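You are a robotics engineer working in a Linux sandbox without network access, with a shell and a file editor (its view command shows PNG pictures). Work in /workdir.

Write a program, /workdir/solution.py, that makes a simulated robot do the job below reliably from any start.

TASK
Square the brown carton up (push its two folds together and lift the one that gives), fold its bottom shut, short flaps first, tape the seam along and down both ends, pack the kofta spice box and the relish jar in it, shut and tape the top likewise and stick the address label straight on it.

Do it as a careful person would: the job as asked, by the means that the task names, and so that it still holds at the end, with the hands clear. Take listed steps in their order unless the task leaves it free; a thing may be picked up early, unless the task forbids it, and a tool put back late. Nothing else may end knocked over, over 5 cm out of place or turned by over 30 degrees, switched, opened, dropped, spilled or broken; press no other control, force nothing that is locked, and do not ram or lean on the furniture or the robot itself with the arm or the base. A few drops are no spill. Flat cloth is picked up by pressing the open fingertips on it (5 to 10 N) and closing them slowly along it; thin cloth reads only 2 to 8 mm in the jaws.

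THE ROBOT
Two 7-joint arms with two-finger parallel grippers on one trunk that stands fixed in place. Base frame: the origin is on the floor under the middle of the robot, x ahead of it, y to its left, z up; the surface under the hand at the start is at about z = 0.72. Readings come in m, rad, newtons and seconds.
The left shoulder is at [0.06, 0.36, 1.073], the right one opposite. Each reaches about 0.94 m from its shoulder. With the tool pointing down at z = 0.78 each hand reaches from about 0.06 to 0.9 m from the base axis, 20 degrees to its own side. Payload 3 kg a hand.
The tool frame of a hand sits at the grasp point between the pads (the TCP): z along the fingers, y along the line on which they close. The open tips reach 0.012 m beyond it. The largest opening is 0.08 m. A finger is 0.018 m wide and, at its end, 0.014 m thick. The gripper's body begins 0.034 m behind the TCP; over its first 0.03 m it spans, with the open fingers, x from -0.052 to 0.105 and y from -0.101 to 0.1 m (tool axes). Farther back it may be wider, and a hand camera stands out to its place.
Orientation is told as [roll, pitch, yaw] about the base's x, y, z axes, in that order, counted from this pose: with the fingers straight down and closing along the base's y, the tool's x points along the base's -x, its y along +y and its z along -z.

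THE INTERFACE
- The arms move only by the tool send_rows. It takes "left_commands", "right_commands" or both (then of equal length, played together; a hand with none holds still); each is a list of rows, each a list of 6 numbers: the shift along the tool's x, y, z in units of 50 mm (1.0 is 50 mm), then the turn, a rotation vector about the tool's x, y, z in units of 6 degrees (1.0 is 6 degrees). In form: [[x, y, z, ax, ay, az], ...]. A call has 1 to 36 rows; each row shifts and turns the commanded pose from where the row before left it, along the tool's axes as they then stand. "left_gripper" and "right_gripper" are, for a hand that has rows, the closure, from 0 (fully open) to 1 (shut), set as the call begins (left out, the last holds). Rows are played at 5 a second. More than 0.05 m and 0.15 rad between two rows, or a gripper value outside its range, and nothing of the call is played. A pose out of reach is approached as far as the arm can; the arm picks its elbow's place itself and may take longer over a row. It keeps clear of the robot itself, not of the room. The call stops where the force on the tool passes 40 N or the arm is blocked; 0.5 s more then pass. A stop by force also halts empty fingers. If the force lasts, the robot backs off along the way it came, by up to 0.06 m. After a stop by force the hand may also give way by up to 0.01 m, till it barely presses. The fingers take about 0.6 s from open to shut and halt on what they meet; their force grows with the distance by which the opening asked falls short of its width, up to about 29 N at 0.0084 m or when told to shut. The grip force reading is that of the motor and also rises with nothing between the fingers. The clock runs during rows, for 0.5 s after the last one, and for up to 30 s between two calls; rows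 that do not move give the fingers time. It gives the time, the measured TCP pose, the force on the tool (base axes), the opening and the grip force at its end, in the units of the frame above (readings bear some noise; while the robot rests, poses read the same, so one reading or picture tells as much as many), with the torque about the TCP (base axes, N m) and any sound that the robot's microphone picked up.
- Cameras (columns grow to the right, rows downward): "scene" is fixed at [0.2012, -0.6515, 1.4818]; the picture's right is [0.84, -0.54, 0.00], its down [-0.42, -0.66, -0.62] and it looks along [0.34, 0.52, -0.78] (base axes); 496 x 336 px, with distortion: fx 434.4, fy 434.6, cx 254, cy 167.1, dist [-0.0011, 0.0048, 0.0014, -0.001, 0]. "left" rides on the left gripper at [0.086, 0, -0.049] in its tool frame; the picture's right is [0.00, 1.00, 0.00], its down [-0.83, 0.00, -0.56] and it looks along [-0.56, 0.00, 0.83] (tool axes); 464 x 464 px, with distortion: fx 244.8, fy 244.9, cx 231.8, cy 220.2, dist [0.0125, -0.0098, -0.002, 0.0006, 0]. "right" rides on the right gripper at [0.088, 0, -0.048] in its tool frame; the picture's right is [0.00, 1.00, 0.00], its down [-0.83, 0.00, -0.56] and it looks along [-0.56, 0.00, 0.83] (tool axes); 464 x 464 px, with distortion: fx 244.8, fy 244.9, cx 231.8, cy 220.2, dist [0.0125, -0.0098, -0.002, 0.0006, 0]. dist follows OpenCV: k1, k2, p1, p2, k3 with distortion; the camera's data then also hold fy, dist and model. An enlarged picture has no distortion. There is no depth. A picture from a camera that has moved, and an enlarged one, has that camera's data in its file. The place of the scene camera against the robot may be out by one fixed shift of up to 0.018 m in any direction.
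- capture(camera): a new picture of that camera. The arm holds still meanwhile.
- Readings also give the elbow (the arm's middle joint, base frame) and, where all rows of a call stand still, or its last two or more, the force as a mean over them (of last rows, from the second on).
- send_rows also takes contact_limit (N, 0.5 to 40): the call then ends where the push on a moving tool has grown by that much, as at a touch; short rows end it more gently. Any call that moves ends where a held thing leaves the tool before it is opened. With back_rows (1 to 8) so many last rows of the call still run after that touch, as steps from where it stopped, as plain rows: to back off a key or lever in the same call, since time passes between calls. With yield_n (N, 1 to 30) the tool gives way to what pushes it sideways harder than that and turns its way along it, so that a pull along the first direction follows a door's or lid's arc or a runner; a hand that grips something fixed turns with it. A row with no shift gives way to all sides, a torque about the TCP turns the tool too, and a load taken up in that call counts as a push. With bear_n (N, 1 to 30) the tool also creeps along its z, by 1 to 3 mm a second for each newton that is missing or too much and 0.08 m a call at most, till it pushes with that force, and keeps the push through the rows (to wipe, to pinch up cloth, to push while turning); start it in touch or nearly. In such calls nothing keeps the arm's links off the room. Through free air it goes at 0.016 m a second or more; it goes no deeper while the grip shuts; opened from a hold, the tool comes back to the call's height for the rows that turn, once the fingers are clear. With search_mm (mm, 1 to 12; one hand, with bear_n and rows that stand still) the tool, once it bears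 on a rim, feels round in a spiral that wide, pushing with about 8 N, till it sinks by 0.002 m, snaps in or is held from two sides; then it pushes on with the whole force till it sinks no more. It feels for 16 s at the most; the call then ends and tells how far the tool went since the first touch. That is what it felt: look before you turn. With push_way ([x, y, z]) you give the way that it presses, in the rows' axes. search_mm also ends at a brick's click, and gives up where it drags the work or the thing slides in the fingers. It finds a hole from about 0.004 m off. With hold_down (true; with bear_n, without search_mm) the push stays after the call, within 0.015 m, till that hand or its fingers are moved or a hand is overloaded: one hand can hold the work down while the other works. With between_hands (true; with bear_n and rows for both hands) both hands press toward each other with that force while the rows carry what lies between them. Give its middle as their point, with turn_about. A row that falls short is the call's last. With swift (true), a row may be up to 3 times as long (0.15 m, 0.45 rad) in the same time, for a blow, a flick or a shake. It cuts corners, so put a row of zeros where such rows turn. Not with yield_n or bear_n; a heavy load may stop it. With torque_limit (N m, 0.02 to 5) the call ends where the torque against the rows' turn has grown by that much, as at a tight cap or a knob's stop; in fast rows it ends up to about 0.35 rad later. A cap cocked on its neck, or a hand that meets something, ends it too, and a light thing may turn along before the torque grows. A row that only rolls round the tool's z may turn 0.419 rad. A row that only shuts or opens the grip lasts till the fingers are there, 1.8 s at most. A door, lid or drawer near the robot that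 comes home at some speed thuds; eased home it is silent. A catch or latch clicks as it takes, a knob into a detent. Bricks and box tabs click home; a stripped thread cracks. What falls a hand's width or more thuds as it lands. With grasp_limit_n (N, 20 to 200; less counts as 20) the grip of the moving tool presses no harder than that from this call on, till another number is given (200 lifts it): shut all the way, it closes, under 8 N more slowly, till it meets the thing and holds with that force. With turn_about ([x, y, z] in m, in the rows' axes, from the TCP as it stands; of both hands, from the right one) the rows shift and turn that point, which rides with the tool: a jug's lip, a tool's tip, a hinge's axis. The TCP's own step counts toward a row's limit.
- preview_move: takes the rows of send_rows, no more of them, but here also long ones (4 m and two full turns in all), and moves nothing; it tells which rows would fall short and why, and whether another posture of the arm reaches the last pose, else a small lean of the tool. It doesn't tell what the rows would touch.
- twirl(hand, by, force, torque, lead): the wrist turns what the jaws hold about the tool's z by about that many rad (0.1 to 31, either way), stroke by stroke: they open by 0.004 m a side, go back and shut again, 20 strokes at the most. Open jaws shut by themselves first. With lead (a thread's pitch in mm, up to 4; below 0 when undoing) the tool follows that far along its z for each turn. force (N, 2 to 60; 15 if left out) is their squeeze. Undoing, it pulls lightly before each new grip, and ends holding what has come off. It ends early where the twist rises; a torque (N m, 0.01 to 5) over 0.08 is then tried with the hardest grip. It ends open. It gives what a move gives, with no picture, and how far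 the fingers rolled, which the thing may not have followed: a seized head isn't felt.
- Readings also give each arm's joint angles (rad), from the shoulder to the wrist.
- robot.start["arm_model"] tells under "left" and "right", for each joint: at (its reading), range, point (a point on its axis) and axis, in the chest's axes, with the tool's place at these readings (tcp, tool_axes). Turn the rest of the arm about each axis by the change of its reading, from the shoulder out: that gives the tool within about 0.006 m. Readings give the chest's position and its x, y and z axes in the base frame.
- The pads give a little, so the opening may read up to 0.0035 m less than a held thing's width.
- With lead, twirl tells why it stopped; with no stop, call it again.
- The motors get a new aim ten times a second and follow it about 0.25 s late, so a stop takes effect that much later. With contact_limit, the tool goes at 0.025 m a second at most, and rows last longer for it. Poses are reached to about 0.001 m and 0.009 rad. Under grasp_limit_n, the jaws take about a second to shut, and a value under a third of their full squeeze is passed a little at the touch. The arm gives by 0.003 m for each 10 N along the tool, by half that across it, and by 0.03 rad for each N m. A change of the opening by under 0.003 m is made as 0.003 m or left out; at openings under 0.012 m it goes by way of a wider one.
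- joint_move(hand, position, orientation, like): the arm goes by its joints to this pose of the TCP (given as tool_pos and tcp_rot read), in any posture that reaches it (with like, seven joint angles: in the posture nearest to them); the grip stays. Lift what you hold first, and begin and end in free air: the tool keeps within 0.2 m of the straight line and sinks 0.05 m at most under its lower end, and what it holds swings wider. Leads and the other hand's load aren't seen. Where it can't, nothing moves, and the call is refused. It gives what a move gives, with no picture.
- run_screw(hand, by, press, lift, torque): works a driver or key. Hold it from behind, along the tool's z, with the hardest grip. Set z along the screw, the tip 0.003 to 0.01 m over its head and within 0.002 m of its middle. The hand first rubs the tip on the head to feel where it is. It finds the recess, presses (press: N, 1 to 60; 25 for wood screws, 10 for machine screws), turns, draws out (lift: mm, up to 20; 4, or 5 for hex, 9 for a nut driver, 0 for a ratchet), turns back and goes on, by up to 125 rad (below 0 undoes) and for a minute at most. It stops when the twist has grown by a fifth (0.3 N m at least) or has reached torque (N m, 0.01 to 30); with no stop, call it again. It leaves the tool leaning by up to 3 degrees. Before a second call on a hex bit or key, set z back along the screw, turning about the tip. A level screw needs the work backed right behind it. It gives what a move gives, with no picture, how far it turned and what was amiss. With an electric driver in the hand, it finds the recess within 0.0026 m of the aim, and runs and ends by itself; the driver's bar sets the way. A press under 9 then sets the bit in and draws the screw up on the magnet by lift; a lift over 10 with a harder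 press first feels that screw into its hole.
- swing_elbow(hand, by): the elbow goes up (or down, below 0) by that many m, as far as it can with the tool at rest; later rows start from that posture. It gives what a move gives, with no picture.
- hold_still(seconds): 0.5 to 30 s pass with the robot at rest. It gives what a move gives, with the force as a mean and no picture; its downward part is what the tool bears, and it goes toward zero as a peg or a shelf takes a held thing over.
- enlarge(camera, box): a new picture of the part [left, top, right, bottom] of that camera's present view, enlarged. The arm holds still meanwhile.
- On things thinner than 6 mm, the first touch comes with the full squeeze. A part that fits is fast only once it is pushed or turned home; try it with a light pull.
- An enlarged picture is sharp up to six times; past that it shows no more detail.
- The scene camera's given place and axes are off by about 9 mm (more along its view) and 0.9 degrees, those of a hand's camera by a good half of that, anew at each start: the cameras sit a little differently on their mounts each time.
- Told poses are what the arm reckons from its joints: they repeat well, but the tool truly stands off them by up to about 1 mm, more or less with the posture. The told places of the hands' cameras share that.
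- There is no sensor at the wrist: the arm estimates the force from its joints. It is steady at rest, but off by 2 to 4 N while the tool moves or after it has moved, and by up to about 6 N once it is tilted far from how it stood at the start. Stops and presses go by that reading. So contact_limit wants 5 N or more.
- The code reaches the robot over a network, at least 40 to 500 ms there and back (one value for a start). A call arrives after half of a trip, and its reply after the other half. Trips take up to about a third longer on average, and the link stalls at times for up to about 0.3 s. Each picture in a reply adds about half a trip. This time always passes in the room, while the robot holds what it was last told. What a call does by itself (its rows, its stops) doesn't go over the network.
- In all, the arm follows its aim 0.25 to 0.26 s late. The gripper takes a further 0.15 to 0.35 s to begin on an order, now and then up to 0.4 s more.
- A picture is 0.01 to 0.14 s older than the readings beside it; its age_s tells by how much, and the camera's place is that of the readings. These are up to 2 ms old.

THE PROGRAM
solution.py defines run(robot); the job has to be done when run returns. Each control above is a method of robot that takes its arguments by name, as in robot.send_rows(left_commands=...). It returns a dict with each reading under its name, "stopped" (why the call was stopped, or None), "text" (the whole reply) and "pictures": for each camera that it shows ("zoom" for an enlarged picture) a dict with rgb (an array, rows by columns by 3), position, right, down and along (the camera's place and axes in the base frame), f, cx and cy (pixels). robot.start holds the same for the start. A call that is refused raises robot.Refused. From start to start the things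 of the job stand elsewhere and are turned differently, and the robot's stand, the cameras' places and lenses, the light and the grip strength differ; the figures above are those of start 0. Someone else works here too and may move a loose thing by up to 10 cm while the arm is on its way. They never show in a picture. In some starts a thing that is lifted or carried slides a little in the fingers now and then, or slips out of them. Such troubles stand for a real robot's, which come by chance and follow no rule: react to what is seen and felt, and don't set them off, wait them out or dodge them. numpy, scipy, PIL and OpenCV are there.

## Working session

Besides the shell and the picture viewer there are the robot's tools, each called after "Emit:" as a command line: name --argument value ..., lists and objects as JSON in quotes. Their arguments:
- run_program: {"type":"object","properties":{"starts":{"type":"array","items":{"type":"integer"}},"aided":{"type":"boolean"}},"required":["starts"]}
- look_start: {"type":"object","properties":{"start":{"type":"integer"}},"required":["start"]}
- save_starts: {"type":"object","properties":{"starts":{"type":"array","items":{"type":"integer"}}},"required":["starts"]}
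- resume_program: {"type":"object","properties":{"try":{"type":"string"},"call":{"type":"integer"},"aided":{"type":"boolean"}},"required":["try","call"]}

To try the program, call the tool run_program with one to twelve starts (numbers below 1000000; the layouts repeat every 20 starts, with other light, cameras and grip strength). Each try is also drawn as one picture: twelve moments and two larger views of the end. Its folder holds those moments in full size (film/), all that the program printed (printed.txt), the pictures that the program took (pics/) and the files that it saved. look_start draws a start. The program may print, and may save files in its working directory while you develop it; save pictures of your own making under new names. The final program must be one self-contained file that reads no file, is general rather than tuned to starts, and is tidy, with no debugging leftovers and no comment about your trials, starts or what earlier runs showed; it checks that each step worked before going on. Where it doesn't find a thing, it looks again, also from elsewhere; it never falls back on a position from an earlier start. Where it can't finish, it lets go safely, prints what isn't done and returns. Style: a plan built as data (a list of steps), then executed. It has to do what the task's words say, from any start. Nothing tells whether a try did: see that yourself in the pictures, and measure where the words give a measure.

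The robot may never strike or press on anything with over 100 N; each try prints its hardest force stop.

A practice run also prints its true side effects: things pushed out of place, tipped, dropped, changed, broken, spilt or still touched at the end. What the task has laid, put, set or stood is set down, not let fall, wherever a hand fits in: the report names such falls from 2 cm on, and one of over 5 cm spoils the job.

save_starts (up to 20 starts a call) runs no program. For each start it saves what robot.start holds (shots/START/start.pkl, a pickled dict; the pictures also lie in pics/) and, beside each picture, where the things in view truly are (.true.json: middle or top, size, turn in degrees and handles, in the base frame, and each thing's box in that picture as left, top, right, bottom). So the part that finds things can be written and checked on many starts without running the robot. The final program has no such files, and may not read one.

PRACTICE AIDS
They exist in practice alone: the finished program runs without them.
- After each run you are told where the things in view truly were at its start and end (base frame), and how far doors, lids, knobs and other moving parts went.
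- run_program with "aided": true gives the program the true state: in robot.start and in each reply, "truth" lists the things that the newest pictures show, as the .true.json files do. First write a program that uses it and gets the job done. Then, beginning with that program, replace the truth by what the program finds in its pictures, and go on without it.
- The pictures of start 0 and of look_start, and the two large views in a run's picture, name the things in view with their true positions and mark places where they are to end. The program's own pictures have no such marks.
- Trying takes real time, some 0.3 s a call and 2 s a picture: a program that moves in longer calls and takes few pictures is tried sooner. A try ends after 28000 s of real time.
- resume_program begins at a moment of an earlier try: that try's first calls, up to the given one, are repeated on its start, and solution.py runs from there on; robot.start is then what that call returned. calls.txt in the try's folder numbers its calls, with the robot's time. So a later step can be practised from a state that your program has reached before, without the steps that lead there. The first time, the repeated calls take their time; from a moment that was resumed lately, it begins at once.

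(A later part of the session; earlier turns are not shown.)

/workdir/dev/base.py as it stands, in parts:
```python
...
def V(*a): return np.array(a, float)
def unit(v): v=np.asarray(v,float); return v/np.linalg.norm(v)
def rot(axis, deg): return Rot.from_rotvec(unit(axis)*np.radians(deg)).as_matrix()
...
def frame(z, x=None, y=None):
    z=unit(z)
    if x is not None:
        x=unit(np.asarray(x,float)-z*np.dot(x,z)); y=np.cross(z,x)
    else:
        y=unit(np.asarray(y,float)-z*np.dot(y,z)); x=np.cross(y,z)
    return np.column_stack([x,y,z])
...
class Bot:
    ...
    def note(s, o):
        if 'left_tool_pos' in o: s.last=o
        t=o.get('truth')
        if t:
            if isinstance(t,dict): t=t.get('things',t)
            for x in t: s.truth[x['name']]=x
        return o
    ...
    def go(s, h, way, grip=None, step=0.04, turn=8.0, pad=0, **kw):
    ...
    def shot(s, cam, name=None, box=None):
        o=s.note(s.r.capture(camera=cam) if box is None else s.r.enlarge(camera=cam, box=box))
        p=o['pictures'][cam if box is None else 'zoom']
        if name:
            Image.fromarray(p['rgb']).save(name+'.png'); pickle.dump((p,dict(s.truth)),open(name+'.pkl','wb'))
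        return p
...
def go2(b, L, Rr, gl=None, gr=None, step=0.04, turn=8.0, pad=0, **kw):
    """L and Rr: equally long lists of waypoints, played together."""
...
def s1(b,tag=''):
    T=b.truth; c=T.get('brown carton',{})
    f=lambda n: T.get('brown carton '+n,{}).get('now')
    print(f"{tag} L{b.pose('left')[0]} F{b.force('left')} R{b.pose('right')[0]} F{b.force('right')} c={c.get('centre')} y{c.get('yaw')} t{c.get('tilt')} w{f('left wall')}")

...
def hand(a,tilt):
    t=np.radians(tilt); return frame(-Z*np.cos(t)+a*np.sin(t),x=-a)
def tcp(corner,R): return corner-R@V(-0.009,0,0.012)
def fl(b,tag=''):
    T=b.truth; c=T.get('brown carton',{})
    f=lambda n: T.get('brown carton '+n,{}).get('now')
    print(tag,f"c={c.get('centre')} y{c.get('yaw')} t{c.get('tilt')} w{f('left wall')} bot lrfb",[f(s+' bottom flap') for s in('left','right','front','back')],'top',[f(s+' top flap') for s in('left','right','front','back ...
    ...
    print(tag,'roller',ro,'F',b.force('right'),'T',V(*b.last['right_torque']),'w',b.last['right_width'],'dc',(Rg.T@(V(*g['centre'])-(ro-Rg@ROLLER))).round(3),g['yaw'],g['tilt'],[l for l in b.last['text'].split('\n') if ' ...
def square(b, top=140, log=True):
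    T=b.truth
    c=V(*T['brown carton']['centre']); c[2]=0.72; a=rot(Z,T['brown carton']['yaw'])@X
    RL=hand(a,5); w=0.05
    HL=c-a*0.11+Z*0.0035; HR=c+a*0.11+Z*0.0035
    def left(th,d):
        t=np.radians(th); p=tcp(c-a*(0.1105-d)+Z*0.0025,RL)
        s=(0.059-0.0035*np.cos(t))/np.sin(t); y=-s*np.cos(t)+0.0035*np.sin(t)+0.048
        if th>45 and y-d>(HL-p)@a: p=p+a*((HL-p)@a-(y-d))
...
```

View /workdir/m0.png

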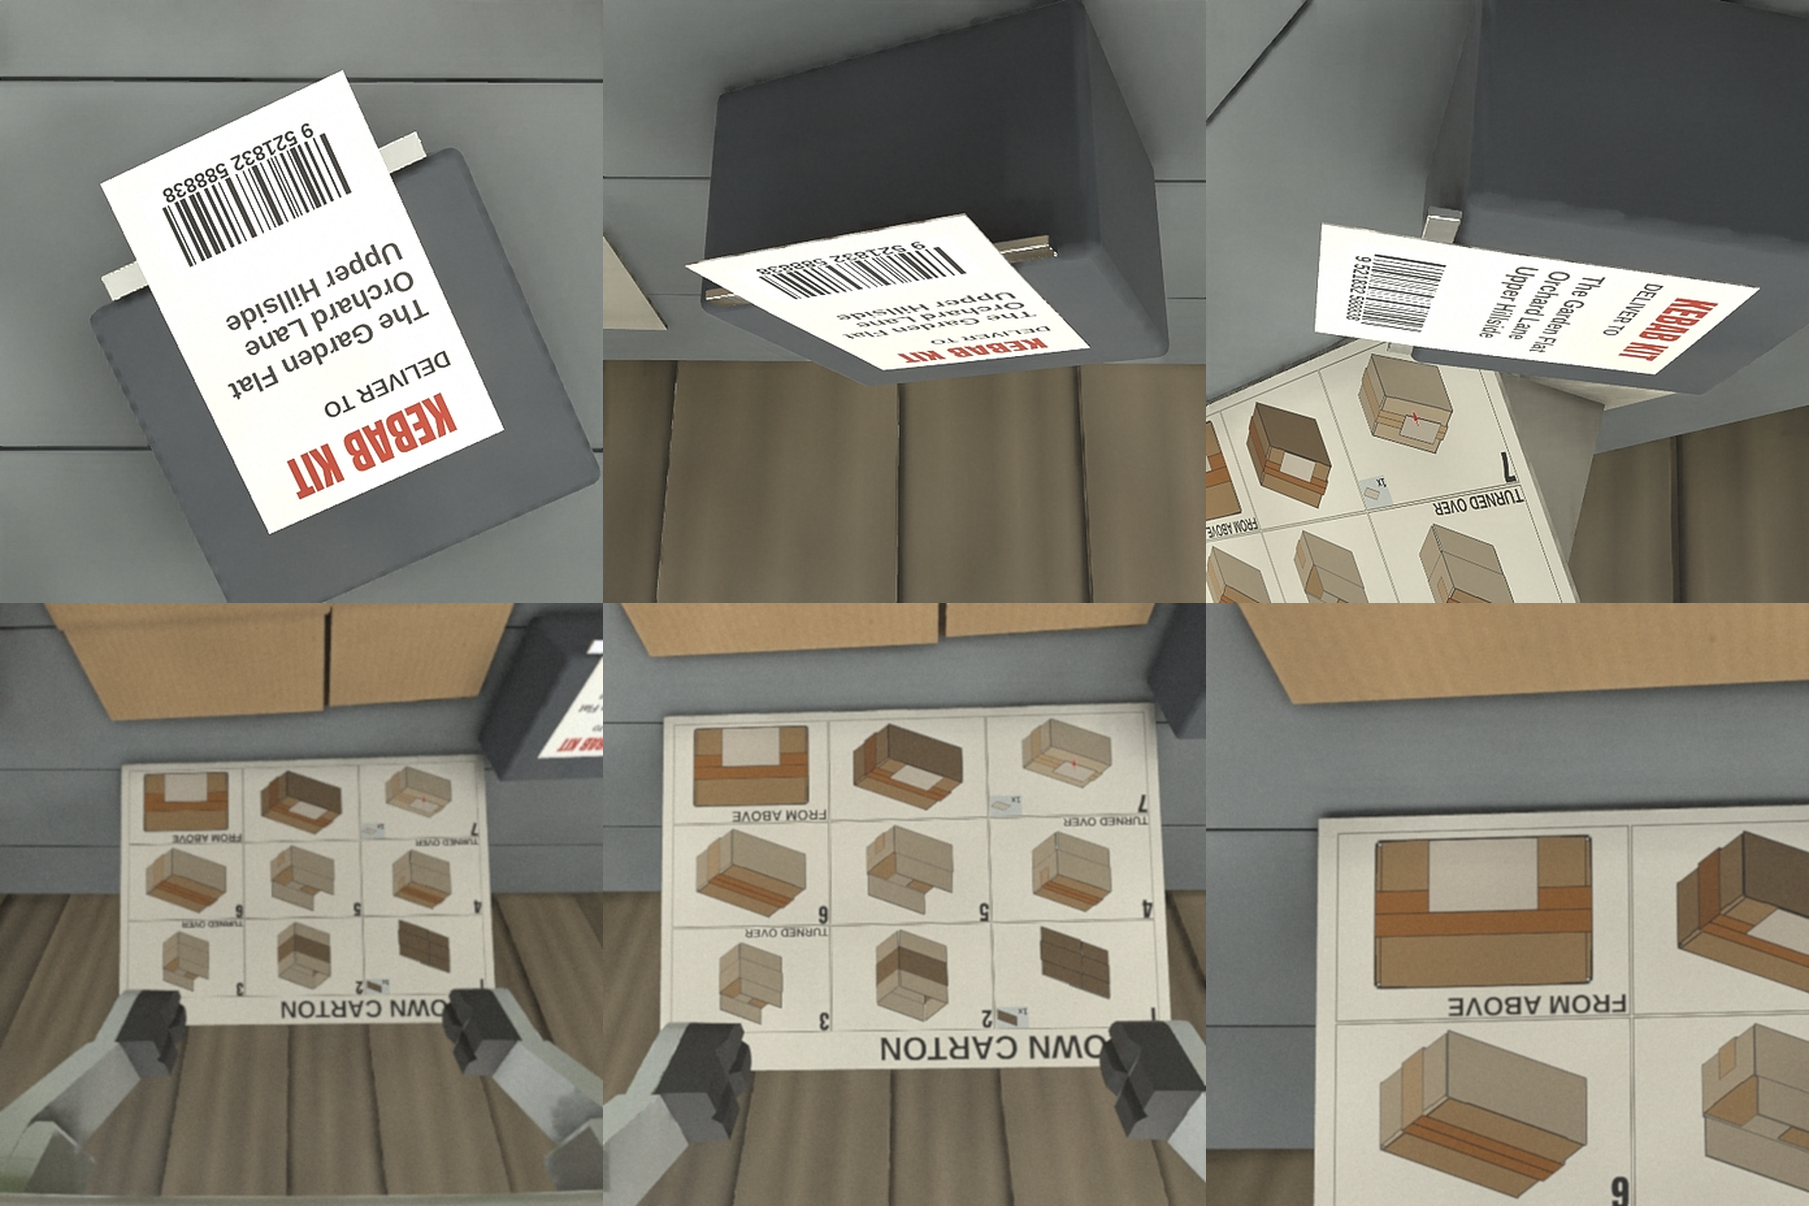

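View /workdir/m1.png

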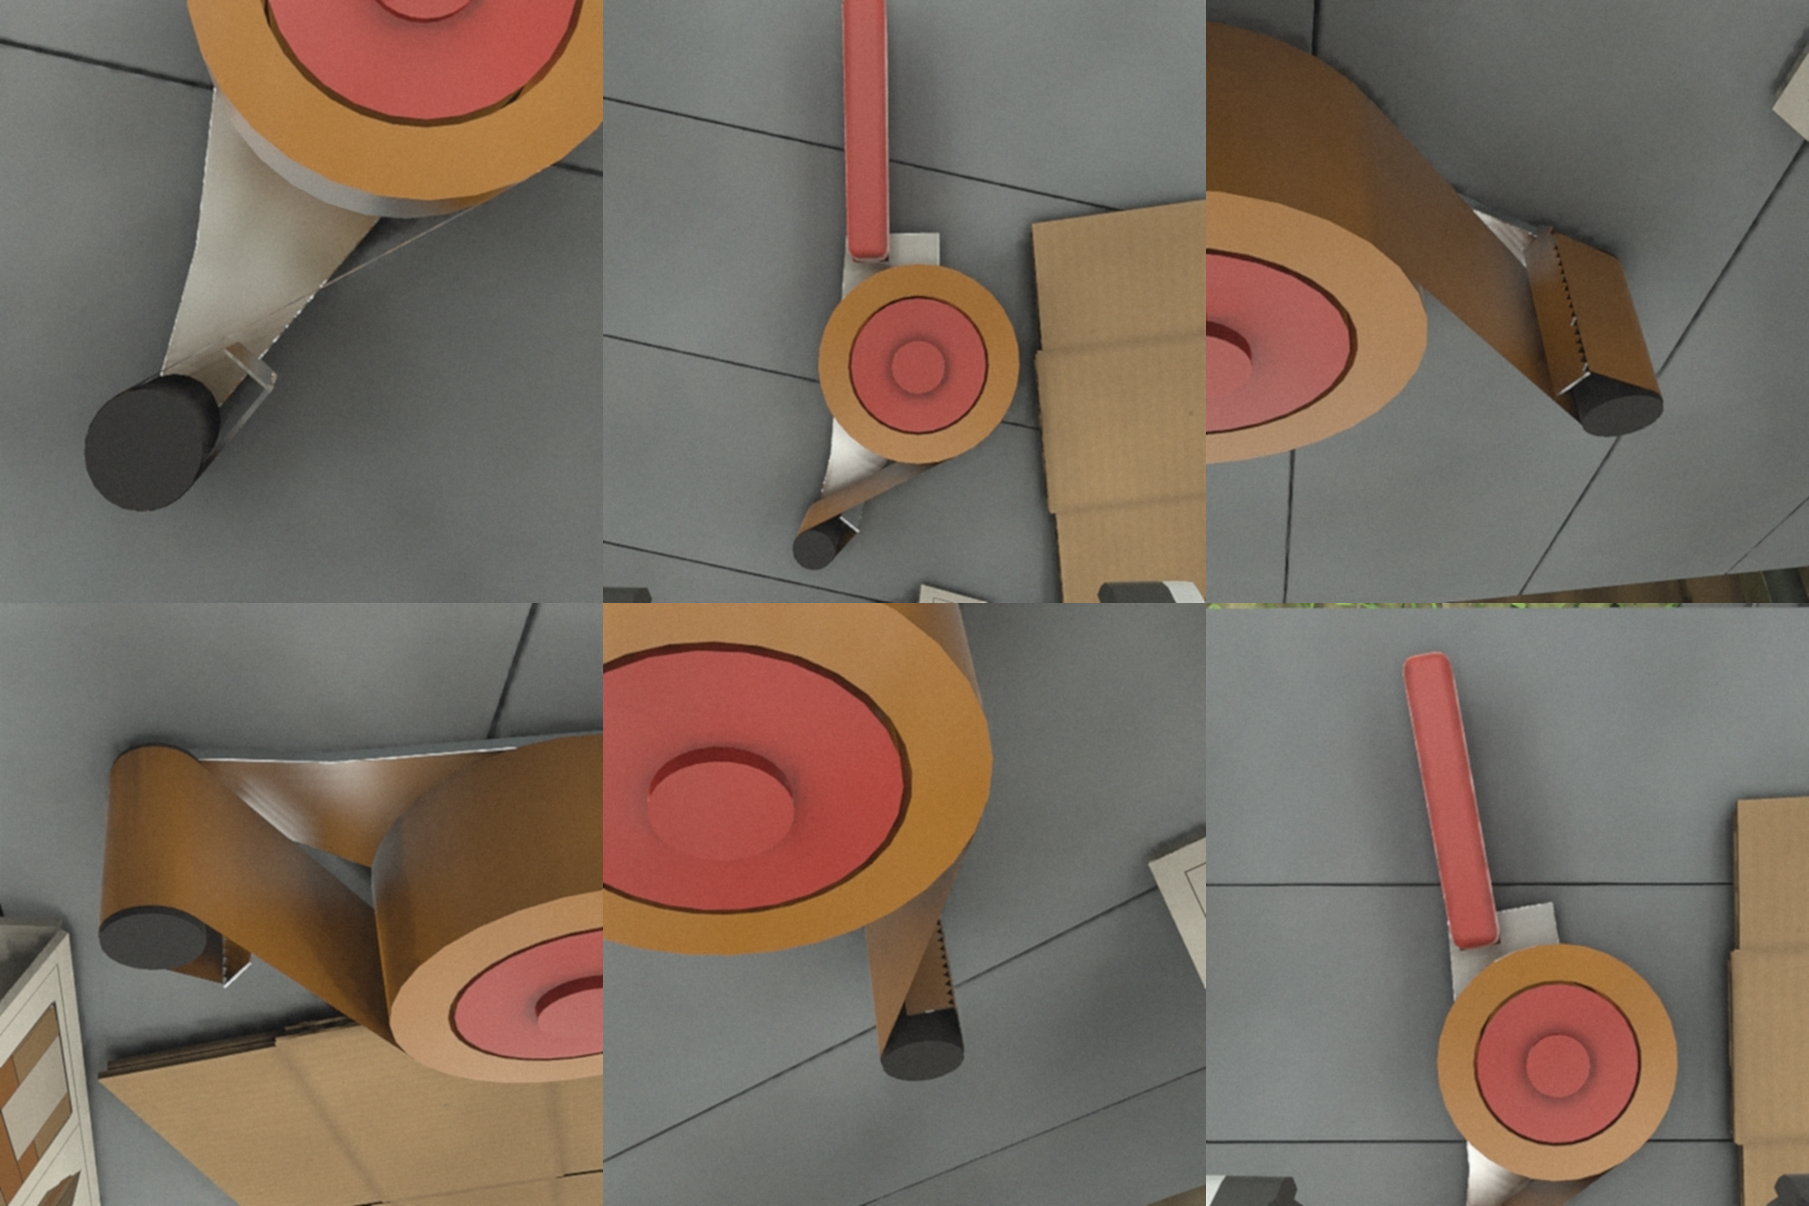

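```bash
cd /workdir/dev; python - <<'E'
s=open('base.py').read()
i=s.index('def square(')
s=s[:i]+'''def sq_geo(c,a):
    RL=hand(a,5); RR=hand(-a,5)
    S=lambda th: 0.14*(1-np.cos(np.radians(min(th,90))))
    def left(th,d):
        t=np.radians(th); c2=c+a*S(th); HL=c2-a*0.11+Z*0.0035
        p=tcp(c2-a*(0.11+0.0035*np.sin(t)-d)+Z*0.0025,RL)
        s=(0.059-0.0035*np.cos(t))/np.sin(t); y=-s*np.cos(t)+0.0035*np.sin(t)+0.048
        if th>45 and y-d>(HL-p)@a: p=p+a*((HL-p)@a-(y-d))
        return p,RL
    def right(th,d,dz):
        t=np.radians(th); C=c+a*(S(th)+0.11)+Z*0.0035+0.15*(np.cos(t)*a+np.sin(t)*Z)
        return tcp(C-a*d+Z*dz,RR),RR
    return left,right
def square(b, top=150):
    T=b.truth
    c=V(*T['brown carton']['centre']); c[2]=0.72; a=rot(Z,T['brown carton']['yaw'])@X
    left,right=sq_geo(c,a)
    pl,pr=left(2,-0.01),right(2,-0.01,0.0)
    go2(b,[(pl[0]+Z*0.05,pl[1]),pl],[(pr[0]+Z*0.05,pr[1]),pr],gl=0.3,gr=0.3,step=0.02,pad=1)
    b.shot('left'); b.shot('right')
    go2(b,left(2,0.013),right(2,0.013,0.0),step=0.003,pad=2); s1(b,'push')
    D=lambda th: np.interp(th,[4,12,20,30,45,90],[0.013,0.009,0.006,0.004,0.003,0.003])
    DZ=lambda th: np.interp(th,[20,60,85,125,140],[0.0,-0.001,-0.003,-0.003,-0.001])
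    last=2
    for th in (8,20,45,60,75,90):
        ts=np.linspace(last,th,6)[1:]
        go2(b,[left(t,D(t)) for t in ts],[right(t,D(t),DZ(t)) for t in ts],step=0.006,pad=2); last=th
        s1(b,f'arc {th}')
    p,R=b.cmd['left']; b.go('left',[(p-a*0.02+Z*0.05,R),(p-a*0.1+Z*0.2,R)]); s1(b,'left away')
    for th in (105,120,135,top,135,120,105,90):
        ts=np.linspace(last,th,6)[1:]
        b.go('right',[right(t,0.002,DZ(t) if th>last else 0.001) for t in ts],step=0.008,pad=2); last=th
        s1(b,f'arc {th}')
        if th==top: b.shot('scene','sq_top')
    p,R=b.cmd['right']; b.go('right',(p+a*0.02+Z*0.08,R)); b.shot('scene','sq_end'); fl(b,'squared')
'''
open('base.py','w').write(s)
E
cat > e10.py <<'E'
def run(robot):
    b=Bot(robot); square(b,150)
    b.note(robot.hold_still(seconds=5)); fl(b,'later')
E
cat base.py e10.py > ../solution.py
```

```text
(no output)
```

Emit:
run_program --starts '[1]' --aided true

```text
start 1: the program ran to its end; ended at 47 s after 23 calls; force stops 4, the hardest at 40 N; side effects: none; picture: runs/016_start1/film.png
truly, at the start (base frame, m): brown carton middle [0.55, -0.175, 0.722], turned -90.0 degrees; kofta spice box middle [0.508, 0.16, 0.74], turned 68.0 degrees; brown carton inside top [0.505, -0.175, 0.798], turned -90.0 degrees; relish jar middle [0.414, 0.169, 0.752], turned 52.0 degrees; address label middle [0.645, 0.08, 0.795], turned -90.0 degrees; brown carton back wall middle [0.55, -0.325, 0.731], turned to 178.0 degrees (shut 90.0, open 0.0); brown carton left wall middle [0.55, -0.14, 0.728], turned to 2.0 degrees (shut 90.0, open 0.0); brown carton back top flap middle [0.639, -0.325, 0.731], turned to 0.0 degrees (shut 90.0, open 0.0); brown carton front top flap middle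 [0.639, -0.175, 0.722], turned to 0.0 degrees (shut 90.0, open 0.0); brown carton left top flap middle [0.635, -0.14, 0.728], turned to 0.0 degrees (shut 90.0, open 0.0); brown carton back bottom flap middle [0.461, -0.325, 0.731], turned to 0.0 degrees (shut 90.0, open 0.0); brown carton front bottom flap middle [0.461, -0.175, 0.722], turned to 0.0 degrees (shut 90.0, open 0.0); label feeder middle [0.671, 0.08, 0.757], turned -90.0 degrees; brown carton left bottom flap middle [0.465, -0.14, 0.728], turned to 0.0 degrees (shut 90.0, open 0.0); brown carton right bottom flap middle [0.465, -0.36, 0.724], turned to -0.0 degrees (shut 90.0, open 0.0); leaflet middle [0.899, -0.25, 0.853], turned -90.0 degrees
truly, at the end (base frame, m): brown carton middle [0.55, -0.18, 0.722], turned -90.0 degrees; kofta spice box middle [0.508, 0.16, 0.74], turned 68.0 degrees; brown carton inside top [0.506, -0.18, 0.798], turned -90.0 degrees; relish jar middle [0.414, 0.169, 0.752], turned 52.0 degrees; address label middle [0.645, 0.08, 0.795], turned -90.0 degrees; label feeder middle [0.671, 0.08, 0.757], turned -90.0 degrees; brown carton left wall middle [0.55, -0.144, 0.739], turned to 10.2 degrees (shut 90.0, open 0.0); brown carton right wall middle [0.549, -0.365, 0.735], turned to 10.2 degrees (shut 90.0, open 0.0); brown carton back wall middle [0.549, -0.328, 0.752], turned to 169.8 degrees (shut 90.0, open 0.0); brown carton left top flap middle [0.635, -0.144, 0.739], turned to 0.1 degrees (shut 90.0, open 0.0); brown carton left bottom flap middle [0.465, -0.143, 0.739], turned to 0.1 degrees (shut 90.0, open 0.0); brown carton right top flap middle [0.634, -0.365, 0.735], turned to -0.2 degrees (shut 90.0, open 0.0); brown carton right bottom flap middle [0.464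, -0.364, 0.735], turned to -0.1 degrees (shut 90.0, open 0.0); brown carton back top flap middle [0.638, -0.328, 0.752], turned to 0.0 degrees (shut 90.0, open 0.0); red tape gun middle [0.514, -0.606, 0.749], turned 10.0 degrees; brown carton back bottom flap middle [0.46, -0.327, 0.752], turned to 0.0 degrees (shut 90.0, open 0.0)
truly, parts that move: brown carton back wall turns from 90 (shut) to 0 (open) degrees: 178 at the start, 132.1 to 178 on the way, 169.8 at the end; brown carton left wall turns from 90 (shut) to 0 (open) degrees: 2 at the start, 2 to 47.9 on the way, 10.2 at the end; brown carton back top flap turns from 90 (shut) to 0 (open) degrees: 0 at the start, 0 to 0 on the way, 0 at the end; brown carton front top flap turns from 90 (shut) to 0 (open) degrees: 0 at the start, 0 to 0.5 on the way, 0.5 at the end; brown carton left top flap turns from 90 (shut) to 0 (open) degrees: 0 at the start, 0 to 0.1 on the way, 0.1 at the end; brown carton back bottom flap turns from 90 (shut) to 0 (open) degrees: 0 at the start, 0 to 0 on the way, 0 at the end; brown carton front bottom flap turns from 90 (shut) to 0 (open) degrees: 0 at the start, 0 to 0.6 on the way, 0.6 at the end; brown carton left bottom flap turns from 90 (shut) to 0 (open) degrees: 0 at the start, 0 to 0.1 on the way, 0.1 at the end
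ol passed its limit at 40 N (the readings are from after the 
arc 45 L[ 0.5517 -0.0614  0.7329] F[-1.4  3.8  0.9] R[ 0.5497 -0.4434  0.7893] F[ 0.6 -3.9  1. ] c=[0.551, -0.181, 0.726] y-90.0 t2 w15.6
  stopped2 stopped in row 4 (left hand): the force on the tool passed its limit at 40 N (the readings are from after the 
arc 60 L[ 0.5531 -0.0658  0.7329] F[-3.4  5.1  4.3] R[ 0.5504 -0.4454  0.8008] F[-1.1 -4.7  1.1] c=[0.552, -0.185, 0.729] y-90.0 t4 w16.5
  stopped2 stopped in row 5 (left hand): the force on the tool passed its limit at 40 N (the readings are from after the 
arc 75 L[ 0.553  -0.0774  0.7327] F[-2.5  4.   2.1] R[ 0.5504 -0.4457  0.8178] F[ 0.4 -3.9  1.2] c=[0.552, -0.197, 0.725] y-90.0 t1 w29.4
  stopped2 stopped in row 7 (left hand): the force on the tool passed its limit at 40 N (the readings are from after the 
arc 90 L[ 0.5527 -0.1013  0.7328] F[-2.2  2.4  1.4] R[ 0.5496 -0.442   0.8482] F[-0.7 -2.8  2.2] c=[0.551, -0.223, 0.722] y-90.0 t0 w47.9
left away L[ 0.5521 -0.0018  0.9321] F[ 0.7  0.2 -1. ] R[ 0.55   -0.4418  0.8475] F[-0.8  0.1  1.2] c=[0.55, -0.18, 0.722] y-90.0 t0 w10.2
arc 105 L[ 0.5523 -0.0016  0.9321] F[ 0.1  0.8 -0.5] R[ 0.551  -0.3936  0.8759] F[-0.1 -1.   1. ] c=[0.55, -0.18, 0.722] y-90.0 t0 w10.2
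arc 120 L[ 0.5524 -0.0016  0.9321] F[ 0.1  0.8 -0.5] R[ 0.5503 -0.3574  0.8608] F[ 0.1 -1.3  1.5] c=[0.55, -0.18, 0.722] y-90.0 t0 w10.2
arc 135 L[ 0.5524 -0.0015  0.9321] F[-0.1  0.8 -0.4] R[ 0.5505 -0.3262  0.8383] F[-0.7 -1.5  1.2] c=[0.55, -0.18, 0.722] y-90.0 t0 w10.2
arc 150 L[ 0.5524 -0.0016  0.9321] F[-0.1  0.8 -0.4] R[ 0.5504 -0.3031  0.8079] F[ 1.  -1.9  0.8] c=[0.55, -0.18, 0.722] y-90.0 t0 w10.2
arc 135 L[ 0.5523 -0.0016  0.9321] F[-0.1  0.9 -0.4] R[ 0.5508 -0.3272  0.8413] F[ 0.1 -0.1  0.4] c=[0.55, -0.18, 0.722] y-90.0 t0 w10.2
arc 120 L[ 0.5523 -0.0017  0.9321] F[-0.2  0.7 -0.5] R[ 0.5503 -0.3578  0.8648] F[-0.9  0.5  0. ] c=[0.55, -0.18, 0.722] y-90.0 t0 w10.2
arc 105 L[ 0.5523 -0.0016  0.9321] F[-0.3  0.7 -0.5] R[ 0.5509 -0.3941  0.8801] F[-1.5  0.8 -1. ] c=[0.55, -0.18, 0.722] y-90.0 t0 w10.2
arc 90 L[ 0.5524 -0.0016  0.9321] F[-0.2  0.7 -0.4] R[ 0.5507 -0.4328  0.8848] F[-0.5  0.5 -0.1] c=[0.55, -0.18, 0.722] y-90.0 t0 w10.2
squared c=[0.55, -0.18, 0.722] y-90.0 t0 w10.2 bot lrfb [0.1, -0.1, 0.6, 0.0] top [0.1, -0.2, 0.5, 0.0] FL [-0.1  0.1 -0.6] FR [ 0.6 -1.3 -0.5]
later c=[0.55, -0.18, 0.722] y-90.0 t0 w10.2 bot lrfb [0.1, -0.1, 0.6, 0.0] top [0.1, -0.2, 0.5, 0.0] FL [-0.1  0.3 -0.5] FR [ 0.7 -1.3  0.2]
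```

```bash
cd /workdir; head -12 runs/016_start1/printed.txt; cat runs/016_start1/calls.txt | cut -c1-200 | head -30
```

```text
push L[ 0.5522 -0.0559  0.7328] F[-2.9 27.8  7.7] R[ 0.5503 -0.4441  0.7416] F[ -0.5 -28.5   0.3] c=[0.551, -0.175, 0.722] y-90.0 t0 w2.3
arc 8 L[ 0.5524 -0.056   0.7328] F[-0.8 23.8  6.3] R[ 0.5506 -0.4429  0.7571] F[  0.  -20.7   1.4] c=[0.551, -0.175, 0.722] y-90.0 t0 w8.3
arc 20 L[ 0.5515 -0.0619  0.7329] F[ 0.5 12.6  2.3] R[ 0.5503 -0.442   0.7862] F[ 0.2 -9.9  1.5] c=[0.551, -0.182, 0.722] y-90.0 t0 w19.9
  stopped2 stopped in row 2 (left hand): the force on the tool passed its limit at 40 N (the readings are from after the 
arc 45 L[ 0.5517 -0.0614  0.7329] F[-1.4  3.8  0.9] R[ 0.5497 -0.4434  0.7893] F[ 0.6 -3.9  1. ] c=[0.551, -0.181, 0.726] y-90.0 t2 w15.6
  stopped2 stopped in row 4 (left hand): the force on the tool passed its limit at 40 N (the readings are from after the 
arc 60 L[ 0.5531 -0.0658  0.7329] F[-3.4  5.1  4.3] R[ 0.5504 -0.4454  0.8008] F[-1.1 -4.7  1.1] c=[0.552, -0.185, 0.729] y-90.0 t4 w16.5
  stopped2 stopped in row 5 (left hand): the force on the tool passed its limit at 40 N (the readings are from after the 
arc 75 L[ 0.553  -0.0774  0.7327] F[-2.5  4.   2.1] R[ 0.5504 -0.4457  0.8178] F[ 0.4 -3.9  1.2] c=[0.552, -0.197, 0.725] y-90.0 t1 w29.4
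  stopped2 stopped in row 7 (left hand): the force on the tool passed its limit at 40 N (the readings are from after the 
arc 90 L[ 0.5527 -0.1013  0.7328] F[-2.2  2.4  1.4] R[ 0.5496 -0.442   0.8482] F[-0.7 -2.8  2.2] c=[0.551, -0.223, 0.722] y-90.0 t0 w47.9
left away L[ 0.5521 -0.0018  0.9321] F[ 0.7  0.2 -1. ] R[ 0.55   -0.4418  0.8475] F[-0.8  0.1  1.2] c=[0.55, -0.18, 0.722] y-90.0 t0 w10.2
1 4.4 s send_rows
2 4.6 s capture
3 4.9 s capture
4 7.8 s send_rows
5 9.9 s send_rows
6 12.8 s send_rows
7 13.9 s send_rows
8 15.2 s send_rows
9 16.9 s send_rows
10 18.8 s send_rows
11 21.1 s send_rows
12 24.0 s send_rows
13 26.1 s send_rows
14 28.2 s send_rows
15 30.4 s send_rows
16 30.6 s capture
17 33.1 s send_rows
18 35.2 s send_rows
19 37.3 s send_rows
20 39.5 s send_rows
21 40.8 s send_rows
22 41.0 s capture
23 46.9 s hold_still
```

```bash
cd /workdir/dev; python - <<'E'
s=open('base.py').read()
s=s.replace("S=lambda th: 0.14*(1-np.cos(np.radians(min(th,90))))","S=lambda th: np.interp(th,[30,50,90],[0,0.045,0.14])")
s=s.replace("p=tcp(c2-a*(0.11+0.0035*np.sin(t)-d)+Z*0.0025,RL)","p=tcp(c2-a*(0.11+0.0035*np.sin(t)-d)+Z*np.interp(th,[15,30,50],[0.003,0.0045,0.006]),RL)")
s=s.replace("for th in (8,20,45,60,75,90):","for th in (8,20,30,45,60,75,90):")
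open('base.py','w').write(s)
E
cat base.py e10.py > ../solution.py
```

```text
(no output)
```

Emit:
run_program --starts '[1]' --aided true

```text
start 1: the program ran to its end; ended at 51 s after 24 calls; force stops 2, the hardest at 52 N; side effects: none; picture: runs/017_start1/film.png
truly, at the start (base frame, m): brown carton middle [0.55, -0.175, 0.722], turned -90.0 degrees; kofta spice box middle [0.508, 0.16, 0.74], turned 68.0 degrees; brown carton inside top [0.505, -0.175, 0.798], turned -90.0 degrees; relish jar middle [0.414, 0.169, 0.752], turned 52.0 degrees; address label middle [0.645, 0.08, 0.795], turned -90.0 degrees; brown carton back wall middle [0.55, -0.325, 0.731], turned to 178.0 degrees (shut 90.0, open 0.0); brown carton left wall middle [0.55, -0.14, 0.728], turned to 2.0 degrees (shut 90.0, open 0.0); brown carton back top flap middle [0.639, -0.325, 0.731], turned to 0.0 degrees (shut 90.0, open 0.0); brown carton front top flap middle [0.639, -0.175, 0.722], turned to 0.0 degrees (shut 90.0, open 0.0); brown carton left top flap middle [0.635, -0.14, 0.728], turned to 0.0 degrees (shut 90.0, open 0.0); brown carton back bottom flap middle [0.461, -0.325, 0.731], turned to 0.0 degrees (shut 90.0, open 0.0); brown carton front bottom flap middle [0.461, -0.175, 0.722], turned to 0.0 degrees (shut 90.0, open 0.0); label feeder middle [0.671, 0.08, 0.757], turned -90.0 degrees; brown carton left bottom flap middle [0.465, -0.14, 0.728], turned to 0.0 degrees (shut 90.0, open 0.0); brown carton right bottom flap middle [0.465, -0.36, 0.724], turned to -0.0 degrees (shut 90.0, open 0.0); leaflet middle [0.899, -0.25, 0.853], turned -90.0 degrees
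truly, at the end (base frame, m): brown carton middle [0.554, -0.316, 0.722], turned -90.0 degrees; kofta spice box middle [0.508, 0.16, 0.74], turned 68.0 degrees; relish jar middle [0.414, 0.169, 0.752], turned 52.0 degrees; address label middle [0.645, 0.08, 0.795], turned -90.0 degrees; brown carton back wall middle [0.554, -0.321, 0.875], turned to 92.0 degrees (shut 90.0, open 0.0); brown carton right wall middle [0.553, -0.431, 0.799], turned to 88.0 degrees (shut 90.0, open 0.0); brown carton back bottom flap middle [0.465, -0.321, 0.875], turned to 0.0 degrees (shut 90.0, open 0.0); brown carton back top flap middle [0.643, -0.322, 0.875], turned to 0.0 degrees (shut 90.0, open 0.0); brown carton right bottom flap middle [0.468, -0.43, 0.798], turned to -0.0 degrees (shut 90.0, open 0.0); brown carton right top flap middle [0.638, -0.431, 0.798], turned to -0.0 degrees (shut 90.0, open 0.0); brown carton left wall middle [0.554, -0.207, 0.799], turned to 88.0 degrees (shut 90.0, open 0.0); brown carton left bottom flap middle [0.47, -0.206, 0.799], turned to 0.0 degrees (shut 90.0, open 0.0); brown carton left top flap middle [0.639, -0.207, 0.799], turned to 0.0 degrees (shut 90.0, open 0.0); label feeder middle [0.671, 0.08, 0.757], turned -90.0 degrees; red tape gun middle [0.514, -0.606, 0.749], turned 10.0 degrees; brown carton front bottom flap middle [0.465, -0.316, 0.722], turned to 0.1 degrees (shut 90.0, open 0.0)
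truly, parts that move: brown carton back wall turns from 90 (shut) to 0 (open) degrees: 178 at the start, 45 to 178 on the way, 92 at the end; brown carton left wall turns from 90 (shut) to 0 (open) degrees: 2 at the start, 2 to 135 on the way, 88 at the end; brown carton back top flap turns from 90 (shut) to 0 (open) degrees: 0 at the start, 0 to 0 on the way, 0 at the end; brown carton front top flap turns from 90 (shut) to 0 (open) degrees: 0 at the start, 0 to 0.2 on the way, 0.2 at the end; brown carton left top flap turns from 90 (shut) to 0 (open) degrees: 0 at the start, 0 to 0 on the way, 0 at the end; brown carton back bottom flap turns from 90 (shut) to 0 (open) degrees: 0 at the start, 0 to 0 on the way, 0 at the end; brown carton front bottom flap turns from 90 (shut) to 0 (open) degrees: 0 at the start, 0 to 0.1 on the way, 0.1 at the end; brown carton left bottom flap turns from 90 (shut) to 0 (open) degrees: 0 at the start, 0 to 0 on the way, 0 at the end
90.0 t0 w20.0
arc 30 L[ 0.5503 -0.0538  0.7336] F[ 1.1  7.2 -3.1] R[ 0.5506 -0.4234  0.8096] F[-0.3 -7.9  0.6] c=[0.55, -0.174, 0.722] y-90.0 t0 w30.0
arc 45 L[ 0.5503 -0.0858  0.7347] F[ 0.5  6.3 -1.8] R[ 0.55   -0.4331  0.8402] F[-0.5 -3.9  1.1] c=[0.55, -0.207, 0.723] y-90.0 t1 w45.1
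arc 60 L[ 0.5507 -0.1163  0.737 ] F[0.2 6.2 1.3] R[ 0.5502 -0.4368  0.8633] F[-0.1 -4.8  0.2] c=[0.551, -0.238, 0.722] y-90.0 t0 w57.8
arc 75 L[ 0.5534 -0.1317  0.7407] F[-0.4 16.5  7.9] R[ 0.5498 -0.4386  0.8774] F[ -0.6 -12.1  -0.2] c=[0.553, -0.26, 0.724] y-90.0 t1 w65.6
arc 90 L[ 0.5554 -0.1501  0.7434] F[ 1.7 19.7 12.2] R[ 0.5504 -0.4363  0.8837] F[ -1.2 -14.1   4.3] c=[0.555, -0.297, 0.722] y-90.0 t0 w82.6
left away L[ 0.5497 -0.0565  0.9369] F[ 0.  -1.1 -0.6] R[ 0.551  -0.4324  0.8841] F[-0.1 -3.5  8.9] c=[0.552, -0.298, 0.722] y-89.0 t0 w84.4
arc 105 L[ 0.5495 -0.056   0.9371] F[-0.1 -1.2 -0.7] R[ 0.5508 -0.3934  0.8832] F[-2.6 -2.4 17.2] c=[0.552, -0.298, 0.722] y-89.0 t0 w99.3
arc 120 L[ 0.5497 -0.0561  0.9369] F[ 0.2 -0.4 -0.8] R[ 0.551  -0.3565  0.864 ] F[1.4 1.9 8.3] c=[0.553, -0.316, 0.722] y-89.0 t0 w122.0
arc 135 L[ 0.5496 -0.0562  0.937 ] F[ 0.3 -0.5 -0.9] R[ 0.5512 -0.3285  0.8432] F[-0.6 -5.8 11.3] c=[0.553, -0.315, 0.722] y-90.0 t0 w135.0
  stopped right stopped in row 4 (right hand): the force on the tool passed its limit at 49 N (the readings are from after the
arc 150 L[ 0.55   -0.0557  0.9369] F[-0.1  0.   0.1] R[ 0.5545 -0.323   0.8435] F[1.3 1.  2.8] c=[0.557, -0.309, 0.722] y-90.0 t0 w135.0
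  stopped right stopped in row 4 (right hand): the force on the tool passed its limit at 52 N (the readings are from after the
arc 135 L[ 0.5499 -0.0558  0.9371] F[ 0.3 -0.1 -1.1] R[ 0.5553 -0.3202  0.8437] F[ 0.6 -1.4  4.2] c=[0.558, -0.306, 0.722] y-90.0 t0 w135.0
arc 120 L[ 0.5499 -0.0559  0.9372] F[-0.4  0.3 -0.2] R[ 0.5497 -0.3578  0.865 ] F[-0.2 -0.3 -0.5] c=[0.554, -0.316, 0.722] y-90.0 t0 w121.5
arc 105 L[ 0.5498 -0.0559  0.9372] F[-0.8  0.7  0.5] R[ 0.5497 -0.3943  0.8801] F[-0.5  0.1  1. ] c=[0.554, -0.316, 0.722] y-90.0 t0 w106.3
arc 90 L[ 0.5498 -0.0558  0.9372] F[-0.7  0.7  0.5] R[ 0.5498 -0.4331  0.885 ] F[-0.8 -0.9  2.5] c=[0.554, -0.316, 0.722] y-90.0 t0 w91.4
squared c=[0.554, -0.316, 0.722] y-90.0 t0 w88.0 bot lrfb [0.0, -0.0, 0.1, 0.0] top [0.0, -0.0, 0.2, 0.0] FL [-0.7  0.2 -0.2] FR [-0.6 -0.1  0.8]
later c=[0.554, -0.316, 0.722] y-90.0 t0 w88.0 bot lrfb [0.0, -0.0, 0.1, 0.0] top [0.0, -0.0, 0.2, 0.0] FL [-0.9  0.2 -0.1] FR [-0.6  0.   1.2]
```

```bash
cd /workdir/dev
cat >> base.py <<'E'
def squeeze_pose(M,Rc,side,dn,U,alpha,over):
    """Rc columns: A (long axis), D (bottom->top), N. side +1: hand on +A end. U in carton coords (d,n)."""
    A,D,N=Rc.T; u=unit(D*U[0]+N*U[1]); al=np.radians(alpha)
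    R=frame(-u*np.cos(al)-side*A*np.sin(al), x=side*A*np.cos(al)-u*np.sin(al))
    return tcp(M+side*A*(0.1135-over)+D*dn[0]+N*dn[1],R),R
def carry(b,poses,dn,U,alpha,over,**kw):
    return go2(b,[squeeze_pose(M,Rc,-1,dn,U,alpha,over) for M,Rc in poses],[squeeze_pose(M,Rc,1,dn,U,alpha,over) for M,Rc in poses],**kw)
E
cat > e11.py <<'E'
def run(robot):
    b=Bot(robot); b.shot('scene'); b.shot('right')
    c=V(0.554,-0.316,0.7985); a=-Y; Rc=np.column_stack([a,np.cross(Z,a),Z])
    dn=(-0.012,0.04); U=(-1,1); al=43
    carry(b,[(c+Z*0.12,Rc)],dn,U,al,-0.03,gl=0.5,gr=0.5,pad=1); s1(b,'above')
    carry(b,[(c,Rc)],dn,U,al,-0.015,step=0.02,pad=1); s1(b,'beside'); b.shot('scene','a0')
    carry(b,[(c,Rc)],dn,U,al,0.007,step=0.004,pad=2); s1(b,'squeezed')
    M1=V(0.55,-0.2,0.847)
    way=[(c+Z*0.09,Rc),(V(0.55,-0.2,0.89),Rc)]
    carry(b,way,dn,U,al,0.007,step=0.02,pad=2); s1(b,'lifted')
    for t0 in (0,30,60):
        carry(b,[(V(0.55,-0.2,0.89),rot(a,-t)@Rc) for t in np.linspace(t0,t0+30,7)[1:]],dn,U,al,0.007,pad=2); s1(b,f'turn {t0+30}')
    R1=rot(a,-90)@Rc; b.shot('scene','a1')
    carry(b,[(M1+Z*0.01,R1)],dn,U,al,0.007,step=0.01,pad=2); s1(b,'near')
    carry(b,[(M1,R1)],dn,U,al,0.007,step=0.003,pad=2); s1(b,'down')
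    carry(b,[(M1,R1)],dn,U,al,-0.02,step=0.005,pad=2); s1(b,'free')
    carry(b,[(M1+Z*0.1,R1)],dn,U,al,-0.05,pad=2); b.shot('scene','a2'); fl(b,'stands')
    print(b.last['left_joint angles'],b.last['right_joint angles'])
    print([ (k,v) for k,v in b.truth.items() if 'carton' in k])
E
cat base.py e11.py > ../solution.py
```

```text
(no output)
```

Emit:
resume_program --try "runs/017_start1" --call 23 --aided true

```text
start 1: the program ran to its end; ended at 71 s after 16 calls; force stops 2, the hardest at 52 N; side effects: none; picture: runs/018_start1/film.png
truly, at the start (base frame, m): brown carton middle [0.55, -0.175, 0.722], turned -90.0 degrees; kofta spice box middle [0.508, 0.16, 0.74], turned 68.0 degrees; brown carton inside top [0.505, -0.175, 0.798], turned -90.0 degrees; relish jar middle [0.414, 0.169, 0.752], turned 52.0 degrees; address label middle [0.645, 0.08, 0.795], turned -90.0 degrees; brown carton back wall middle [0.55, -0.325, 0.731], turned to 178.0 degrees (shut 90.0, open 0.0); brown carton left wall middle [0.55, -0.14, 0.728], turned to 2.0 degrees (shut 90.0, open 0.0); brown carton back top flap middle [0.639, -0.325, 0.731], turned to 0.0 degrees (shut 90.0, open 0.0); brown carton front top flap middle [0.639, -0.175, 0.722], turned to 0.0 degrees (shut 90.0, open 0.0); brown carton left top flap middle [0.635, -0.14, 0.728], turned to 0.0 degrees (shut 90.0, open 0.0); brown carton back bottom flap middle [0.461, -0.325, 0.731], turned to 0.0 degrees (shut 90.0, open 0.0); brown carton front bottom flap middle [0.461, -0.175, 0.722], turned to 0.0 degrees (shut 90.0, open 0.0); label feeder middle [0.671, 0.08, 0.757], turned -90.0 degrees; brown carton left bottom flap middle [0.465, -0.14, 0.728], turned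 to 0.0 degrees (shut 90.0, open 0.0); brown carton right bottom flap middle [0.465, -0.36, 0.724], turned to -0.0 degrees (shut 90.0, open 0.0); leaflet middle [0.899, -0.25, 0.853], turned -90.0 degrees
truly, at the end (base frame, m): brown carton middle [0.554, -0.316, 0.722], turned -90.0 degrees; kofta spice box middle [0.508, 0.16, 0.74], turned 68.0 degrees; relish jar middle [0.414, 0.169, 0.752], turned 52.0 degrees; address label middle [0.645, 0.08, 0.795], turned -90.0 degrees; brown carton back wall middle [0.554, -0.321, 0.875], turned to 92.0 degrees (shut 90.0, open 0.0); brown carton back top flap middle [0.643, -0.322, 0.875], turned to 0.0 degrees (shut 90.0, open 0.0); brown carton back bottom flap middle [0.465, -0.321, 0.875], turned to 0.0 degrees (shut 90.0, open 0.0); brown carton right wall middle [0.553, -0.431, 0.799], turned to 88.0 degrees (shut 90.0, open 0.0); brown carton right top flap middle [0.638, -0.431, 0.798], turned to -0.0 degrees (shut 90.0, open 0.0); brown carton right bottom flap middle [0.468, -0.43, 0.798], turned to -0.0 degrees (shut 90.0, open 0.0); brown carton left wall middle [0.554, -0.207, 0.799], turned to 88.0 degrees (shut 90.0, open 0.0); brown carton left top flap middle [0.639, -0.207, 0.799], turned to 0.0 degrees (shut 90.0, open 0.0); label feeder middle [0.671, 0.08, 0.757], turned -90.0 degrees; brown carton left bottom flap middle [0.47, -0.206, 0.799], turned to 0.0 degrees (shut 90.0, open 0.0); brown carton front top flap middle [0.643, -0.317, 0.722], turned to 0.2 degrees (shut 90.0, open 0.0); brown carton front bottom flap middle [0.465, -0.316, 0.722], turned to 0.1 degrees (shut 90.0, open 0.0)
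truly, parts that move: brown carton back wall turns from 90 (shut) to 0 (open) degrees: 178 at the start, 45 to 178 on the way, 92 at the end; brown carton left wall turns from 90 (shut) to 0 (open) degrees: 2 at the start, 2 to 135 on the way, 88 at the end; brown carton back top flap turns from 90 (shut) to 0 (open) degrees: 0 at the start, 0 to 0 on the way, 0 at the end; brown carton front top flap turns from 90 (shut) to 0 (open) degrees: 0 at the start, 0 to 0.2 on the way, 0.2 at the end; brown carton left top flap turns from 90 (shut) to 0 (open) degrees: 0 at the start, 0 to 0 on the way, 0 at the end; brown carton back bottom flap turns from 90 (shut) to 0 (open) degrees: 0 at the start, 0 to 0 on the way, 0 at the end; brown carton front bottom flap turns from 90 (shut) to 0 (open) degrees: 0 at the start, 0 to 0.1 on the way, 0.1 at the end; brown carton left bottom flap turns from 90 (shut) to 0 (open) degrees: 0 at the start, 0 to 0 on the way, 0 at the end
ame': 'brown carton right wall', 'centre': [0.553, -0.431, 0.799], 'moves': 'turns', 'axis': [-1.0, 0.01, 0.0], 'pivot': [0.553, -0.426, 0.723], 'now': 88.0, 'shut_open': [90.0, 0.0]}), ('brown carton back bottom flap', {'name': 'brown carton back bottom flap', 'centre': [0.465, -0.321, 0.875], 'handles': [[0.435, -0.356, 0.875]], 'moves': 'turns', 'axis': [-0.01, -1.0, 0.0], 'pivot': [0.503, -0.321, 0.875], 'now': 0.0, 'shut_open': [90.0, 0.0]}), ('brown carton back top flap', {'name': 'brown carton back top flap', 'centre': [0.643, -0.322, 0.875], 'handles': [[0.672, -0.322, 0.875]], 'moves': 'turns', 'axis': [0.01, 1.0, 0.0], 'pivot': [0.604, -0.322, 0.875], 'now': 0.0, 'shut_open': [90.0, 0.0]}), ('brown carton right bottom flap', {'name': 'brown carton right bottom flap', 'centre': [0.468, -0.43, 0.798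], 'handles': [[0.438, -0.429, 0.774]], 'moves': 'turns', 'axis': [0.0, 0.04, -1.0], 'pivot': [0.506, -0.43, 0.798], 'now': -0.0, 'shut_open': [90.0, 0.0]}), ('brown carton right top flap', {'name': 'brown carton right top flap', 'centre': [0.638, -0.431, 0.798], 'handles': [[0.668, -0.431, 0.798]], 'moves': 'turns', 'axis': [0.0, -0.04, 1.0], 'pivot': [0.6, -0.431, 0.798], 'now': -0.0, 'shut_open': [90.0, 0.0]}), ('brown carton left wall', {'name': 'brown carton left wall', 'centre': [0.554, -0.207, 0.799], 'moves': 'turns', 'axis': [-1.0, 0.01, 0.0], 'pivot': [0.554, -0.211, 0.874], 'now': 88.0, 'shut_open': [90.0, 0.0]}), ('brown carton left bottom flap', {'name': 'brown carton left bottom flap', 'centre': [0.47, -0.206, 0.799], 'handles': [[0.44, -0.207, 0.823]], 'moves': 'turns', 'axis': [0.0, -0.04, 1.0], 'pivot': [0.508, -0.207, 0.799], 'now': 0.0, 'shut_open': [90.0, 0.0]}), ('brown carton left top flap', {'name': 'brown carton left top flap', 'centre': [0.639, -0.207, 0.799], 'handles': [[0.669, -0.208, 0.799]], 'moves': 'turns', 'axis': [0.0, 0.04, -1.0], 'pivot': [0.601, -0.207, 0.799], 'now': 0.0, 'shut_open': [90.0, 0.0]}), ('brown carton front bottom flap', {'name': 'brown carton front bottom flap', 'centre': [0.465, -0.316, 0.722], 'handles': [[0.435, -0.28, 0.722]], 'moves': 'turns', 'axis': [0.01, 1.0, 0.0], 'pivot': [0.503, -0.316, 0.722], 'now': 0.1, 'shut_open': [90.0, 0.0]}), ('brown carton front top flap', {'name': 'brown carton front top flap', 'centre': [0.643, -0.317, 0.722], 'handles': [[0.672, -0.317, 0.722]], 'moves': 'turns', 'axis': [-0.01, -1.0, 0.0], 'pivot': [0.604, -0.316, 0.722], 'now': 0.2, 'shut_open': [90.0, 0.0]})]
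```

```bash
cd /workdir; cut -c1-220 runs/018_start1/printed.txt | head -16
```

```text
above L[ 0.5403 -0.1578  0.9602] F[-0.9 -0.5 -0.5] R[ 0.54   -0.4745  0.9603] F[-0.7  1.5  1.4] c=[0.554, -0.316, 0.722] y-90.0 t0 w88.0
beside L[ 0.5411 -0.1606  0.939 ] F[-0.6  0.  -0.6] R[ 0.5397 -0.4698  0.9255] F[0.5 1.9 3.3] c=[0.554, -0.316, 0.722] y-90.0 t0 w88.0
squeezed L[ 0.5406 -0.1828  0.9396] F[-0.9 -0.5 -1.8] R[ 0.5402 -0.4477  0.9259] F[-0.4 -0.5 -0.3] c=[0.554, -0.316, 0.722] y-90.0 t0 w88.0
lifted L[ 0.5365 -0.0667  1.0311] F[ 0.3 -1.5 -0.8] R[ 0.5357 -0.3323  1.0179] F[ 0.7 -0.3  1.7] c=[0.554, -0.316, 0.722] y-90.0 t0 w88.0
turn 30 L[ 0.5595 -0.0673  1.0326] F[-0.8  0.3 -0.8] R[ 0.559  -0.3321  1.0189] F[0.  0.6 1.6] c=[0.554, -0.316, 0.722] y-90.0 t0 w88.0
turn 60 L[ 0.5803 -0.067   1.0214] F[-1.9  0.3 -0.8] R[ 0.5795 -0.3322  1.008 ] F[-1.1 -1.   2.6] c=[0.554, -0.316, 0.722] y-90.0 t0 w88.0
turn 90 L[ 0.5927 -0.067   1.0022] F[-3.  -0.9  1.5] R[ 0.5919 -0.3318  0.9894] F[ 0.3 -0.7  4.2] c=[0.554, -0.316, 0.722] y-90.0 t0 w88.0
near L[ 0.5923 -0.0669  0.9694] F[-1.8 -0.3  0.1] R[ 0.5919 -0.3317  0.9557] F[-0.8 -1.   6.8] c=[0.554, -0.316, 0.722] y-90.0 t0 w88.0
down L[ 0.5924 -0.0667  0.9597] F[-2.4  0.3  1.5] R[ 0.5921 -0.3318  0.9462] F[-0.2 -0.7  5.9] c=[0.554, -0.316, 0.722] y-90.0 t0 w88.0
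free L[ 0.5928 -0.0395  0.9596] F[-1.6 -1.1  0. ] R[ 0.5919 -0.3589  0.946 ] F[ 0.  -0.2  3.8] c=[0.554, -0.316, 0.722] y-90.0 t0 w88.0
stands c=[0.554, -0.316, 0.722] y-90.0 t0 w88.0 bot lrfb [0.0, -0.0, 0.1, 0.0] top [0.0, -0.0, 0.2, 0.0] FL [-2.3 -0.6 -0.7] FR [-1.   0.5  3.6]
[-0.583, 1.08, 1.372, 1.625, -0.024, 1.218, -0.62] [-0.372, 0.49, 0.105, 1.552, 0.552, 1.946, -1.534]
[('brown carton', {'name': 'brown carton', 'centre': [0.554, -0.316, 0.722], 'size': [0.22, 0.101, 0.004], 'yaw': -90.0, 'tilt': 0, 'foot_top_z': [0.72, 0.723]}), ('brown carton inside', {'name': 'brown carton inside', '
```

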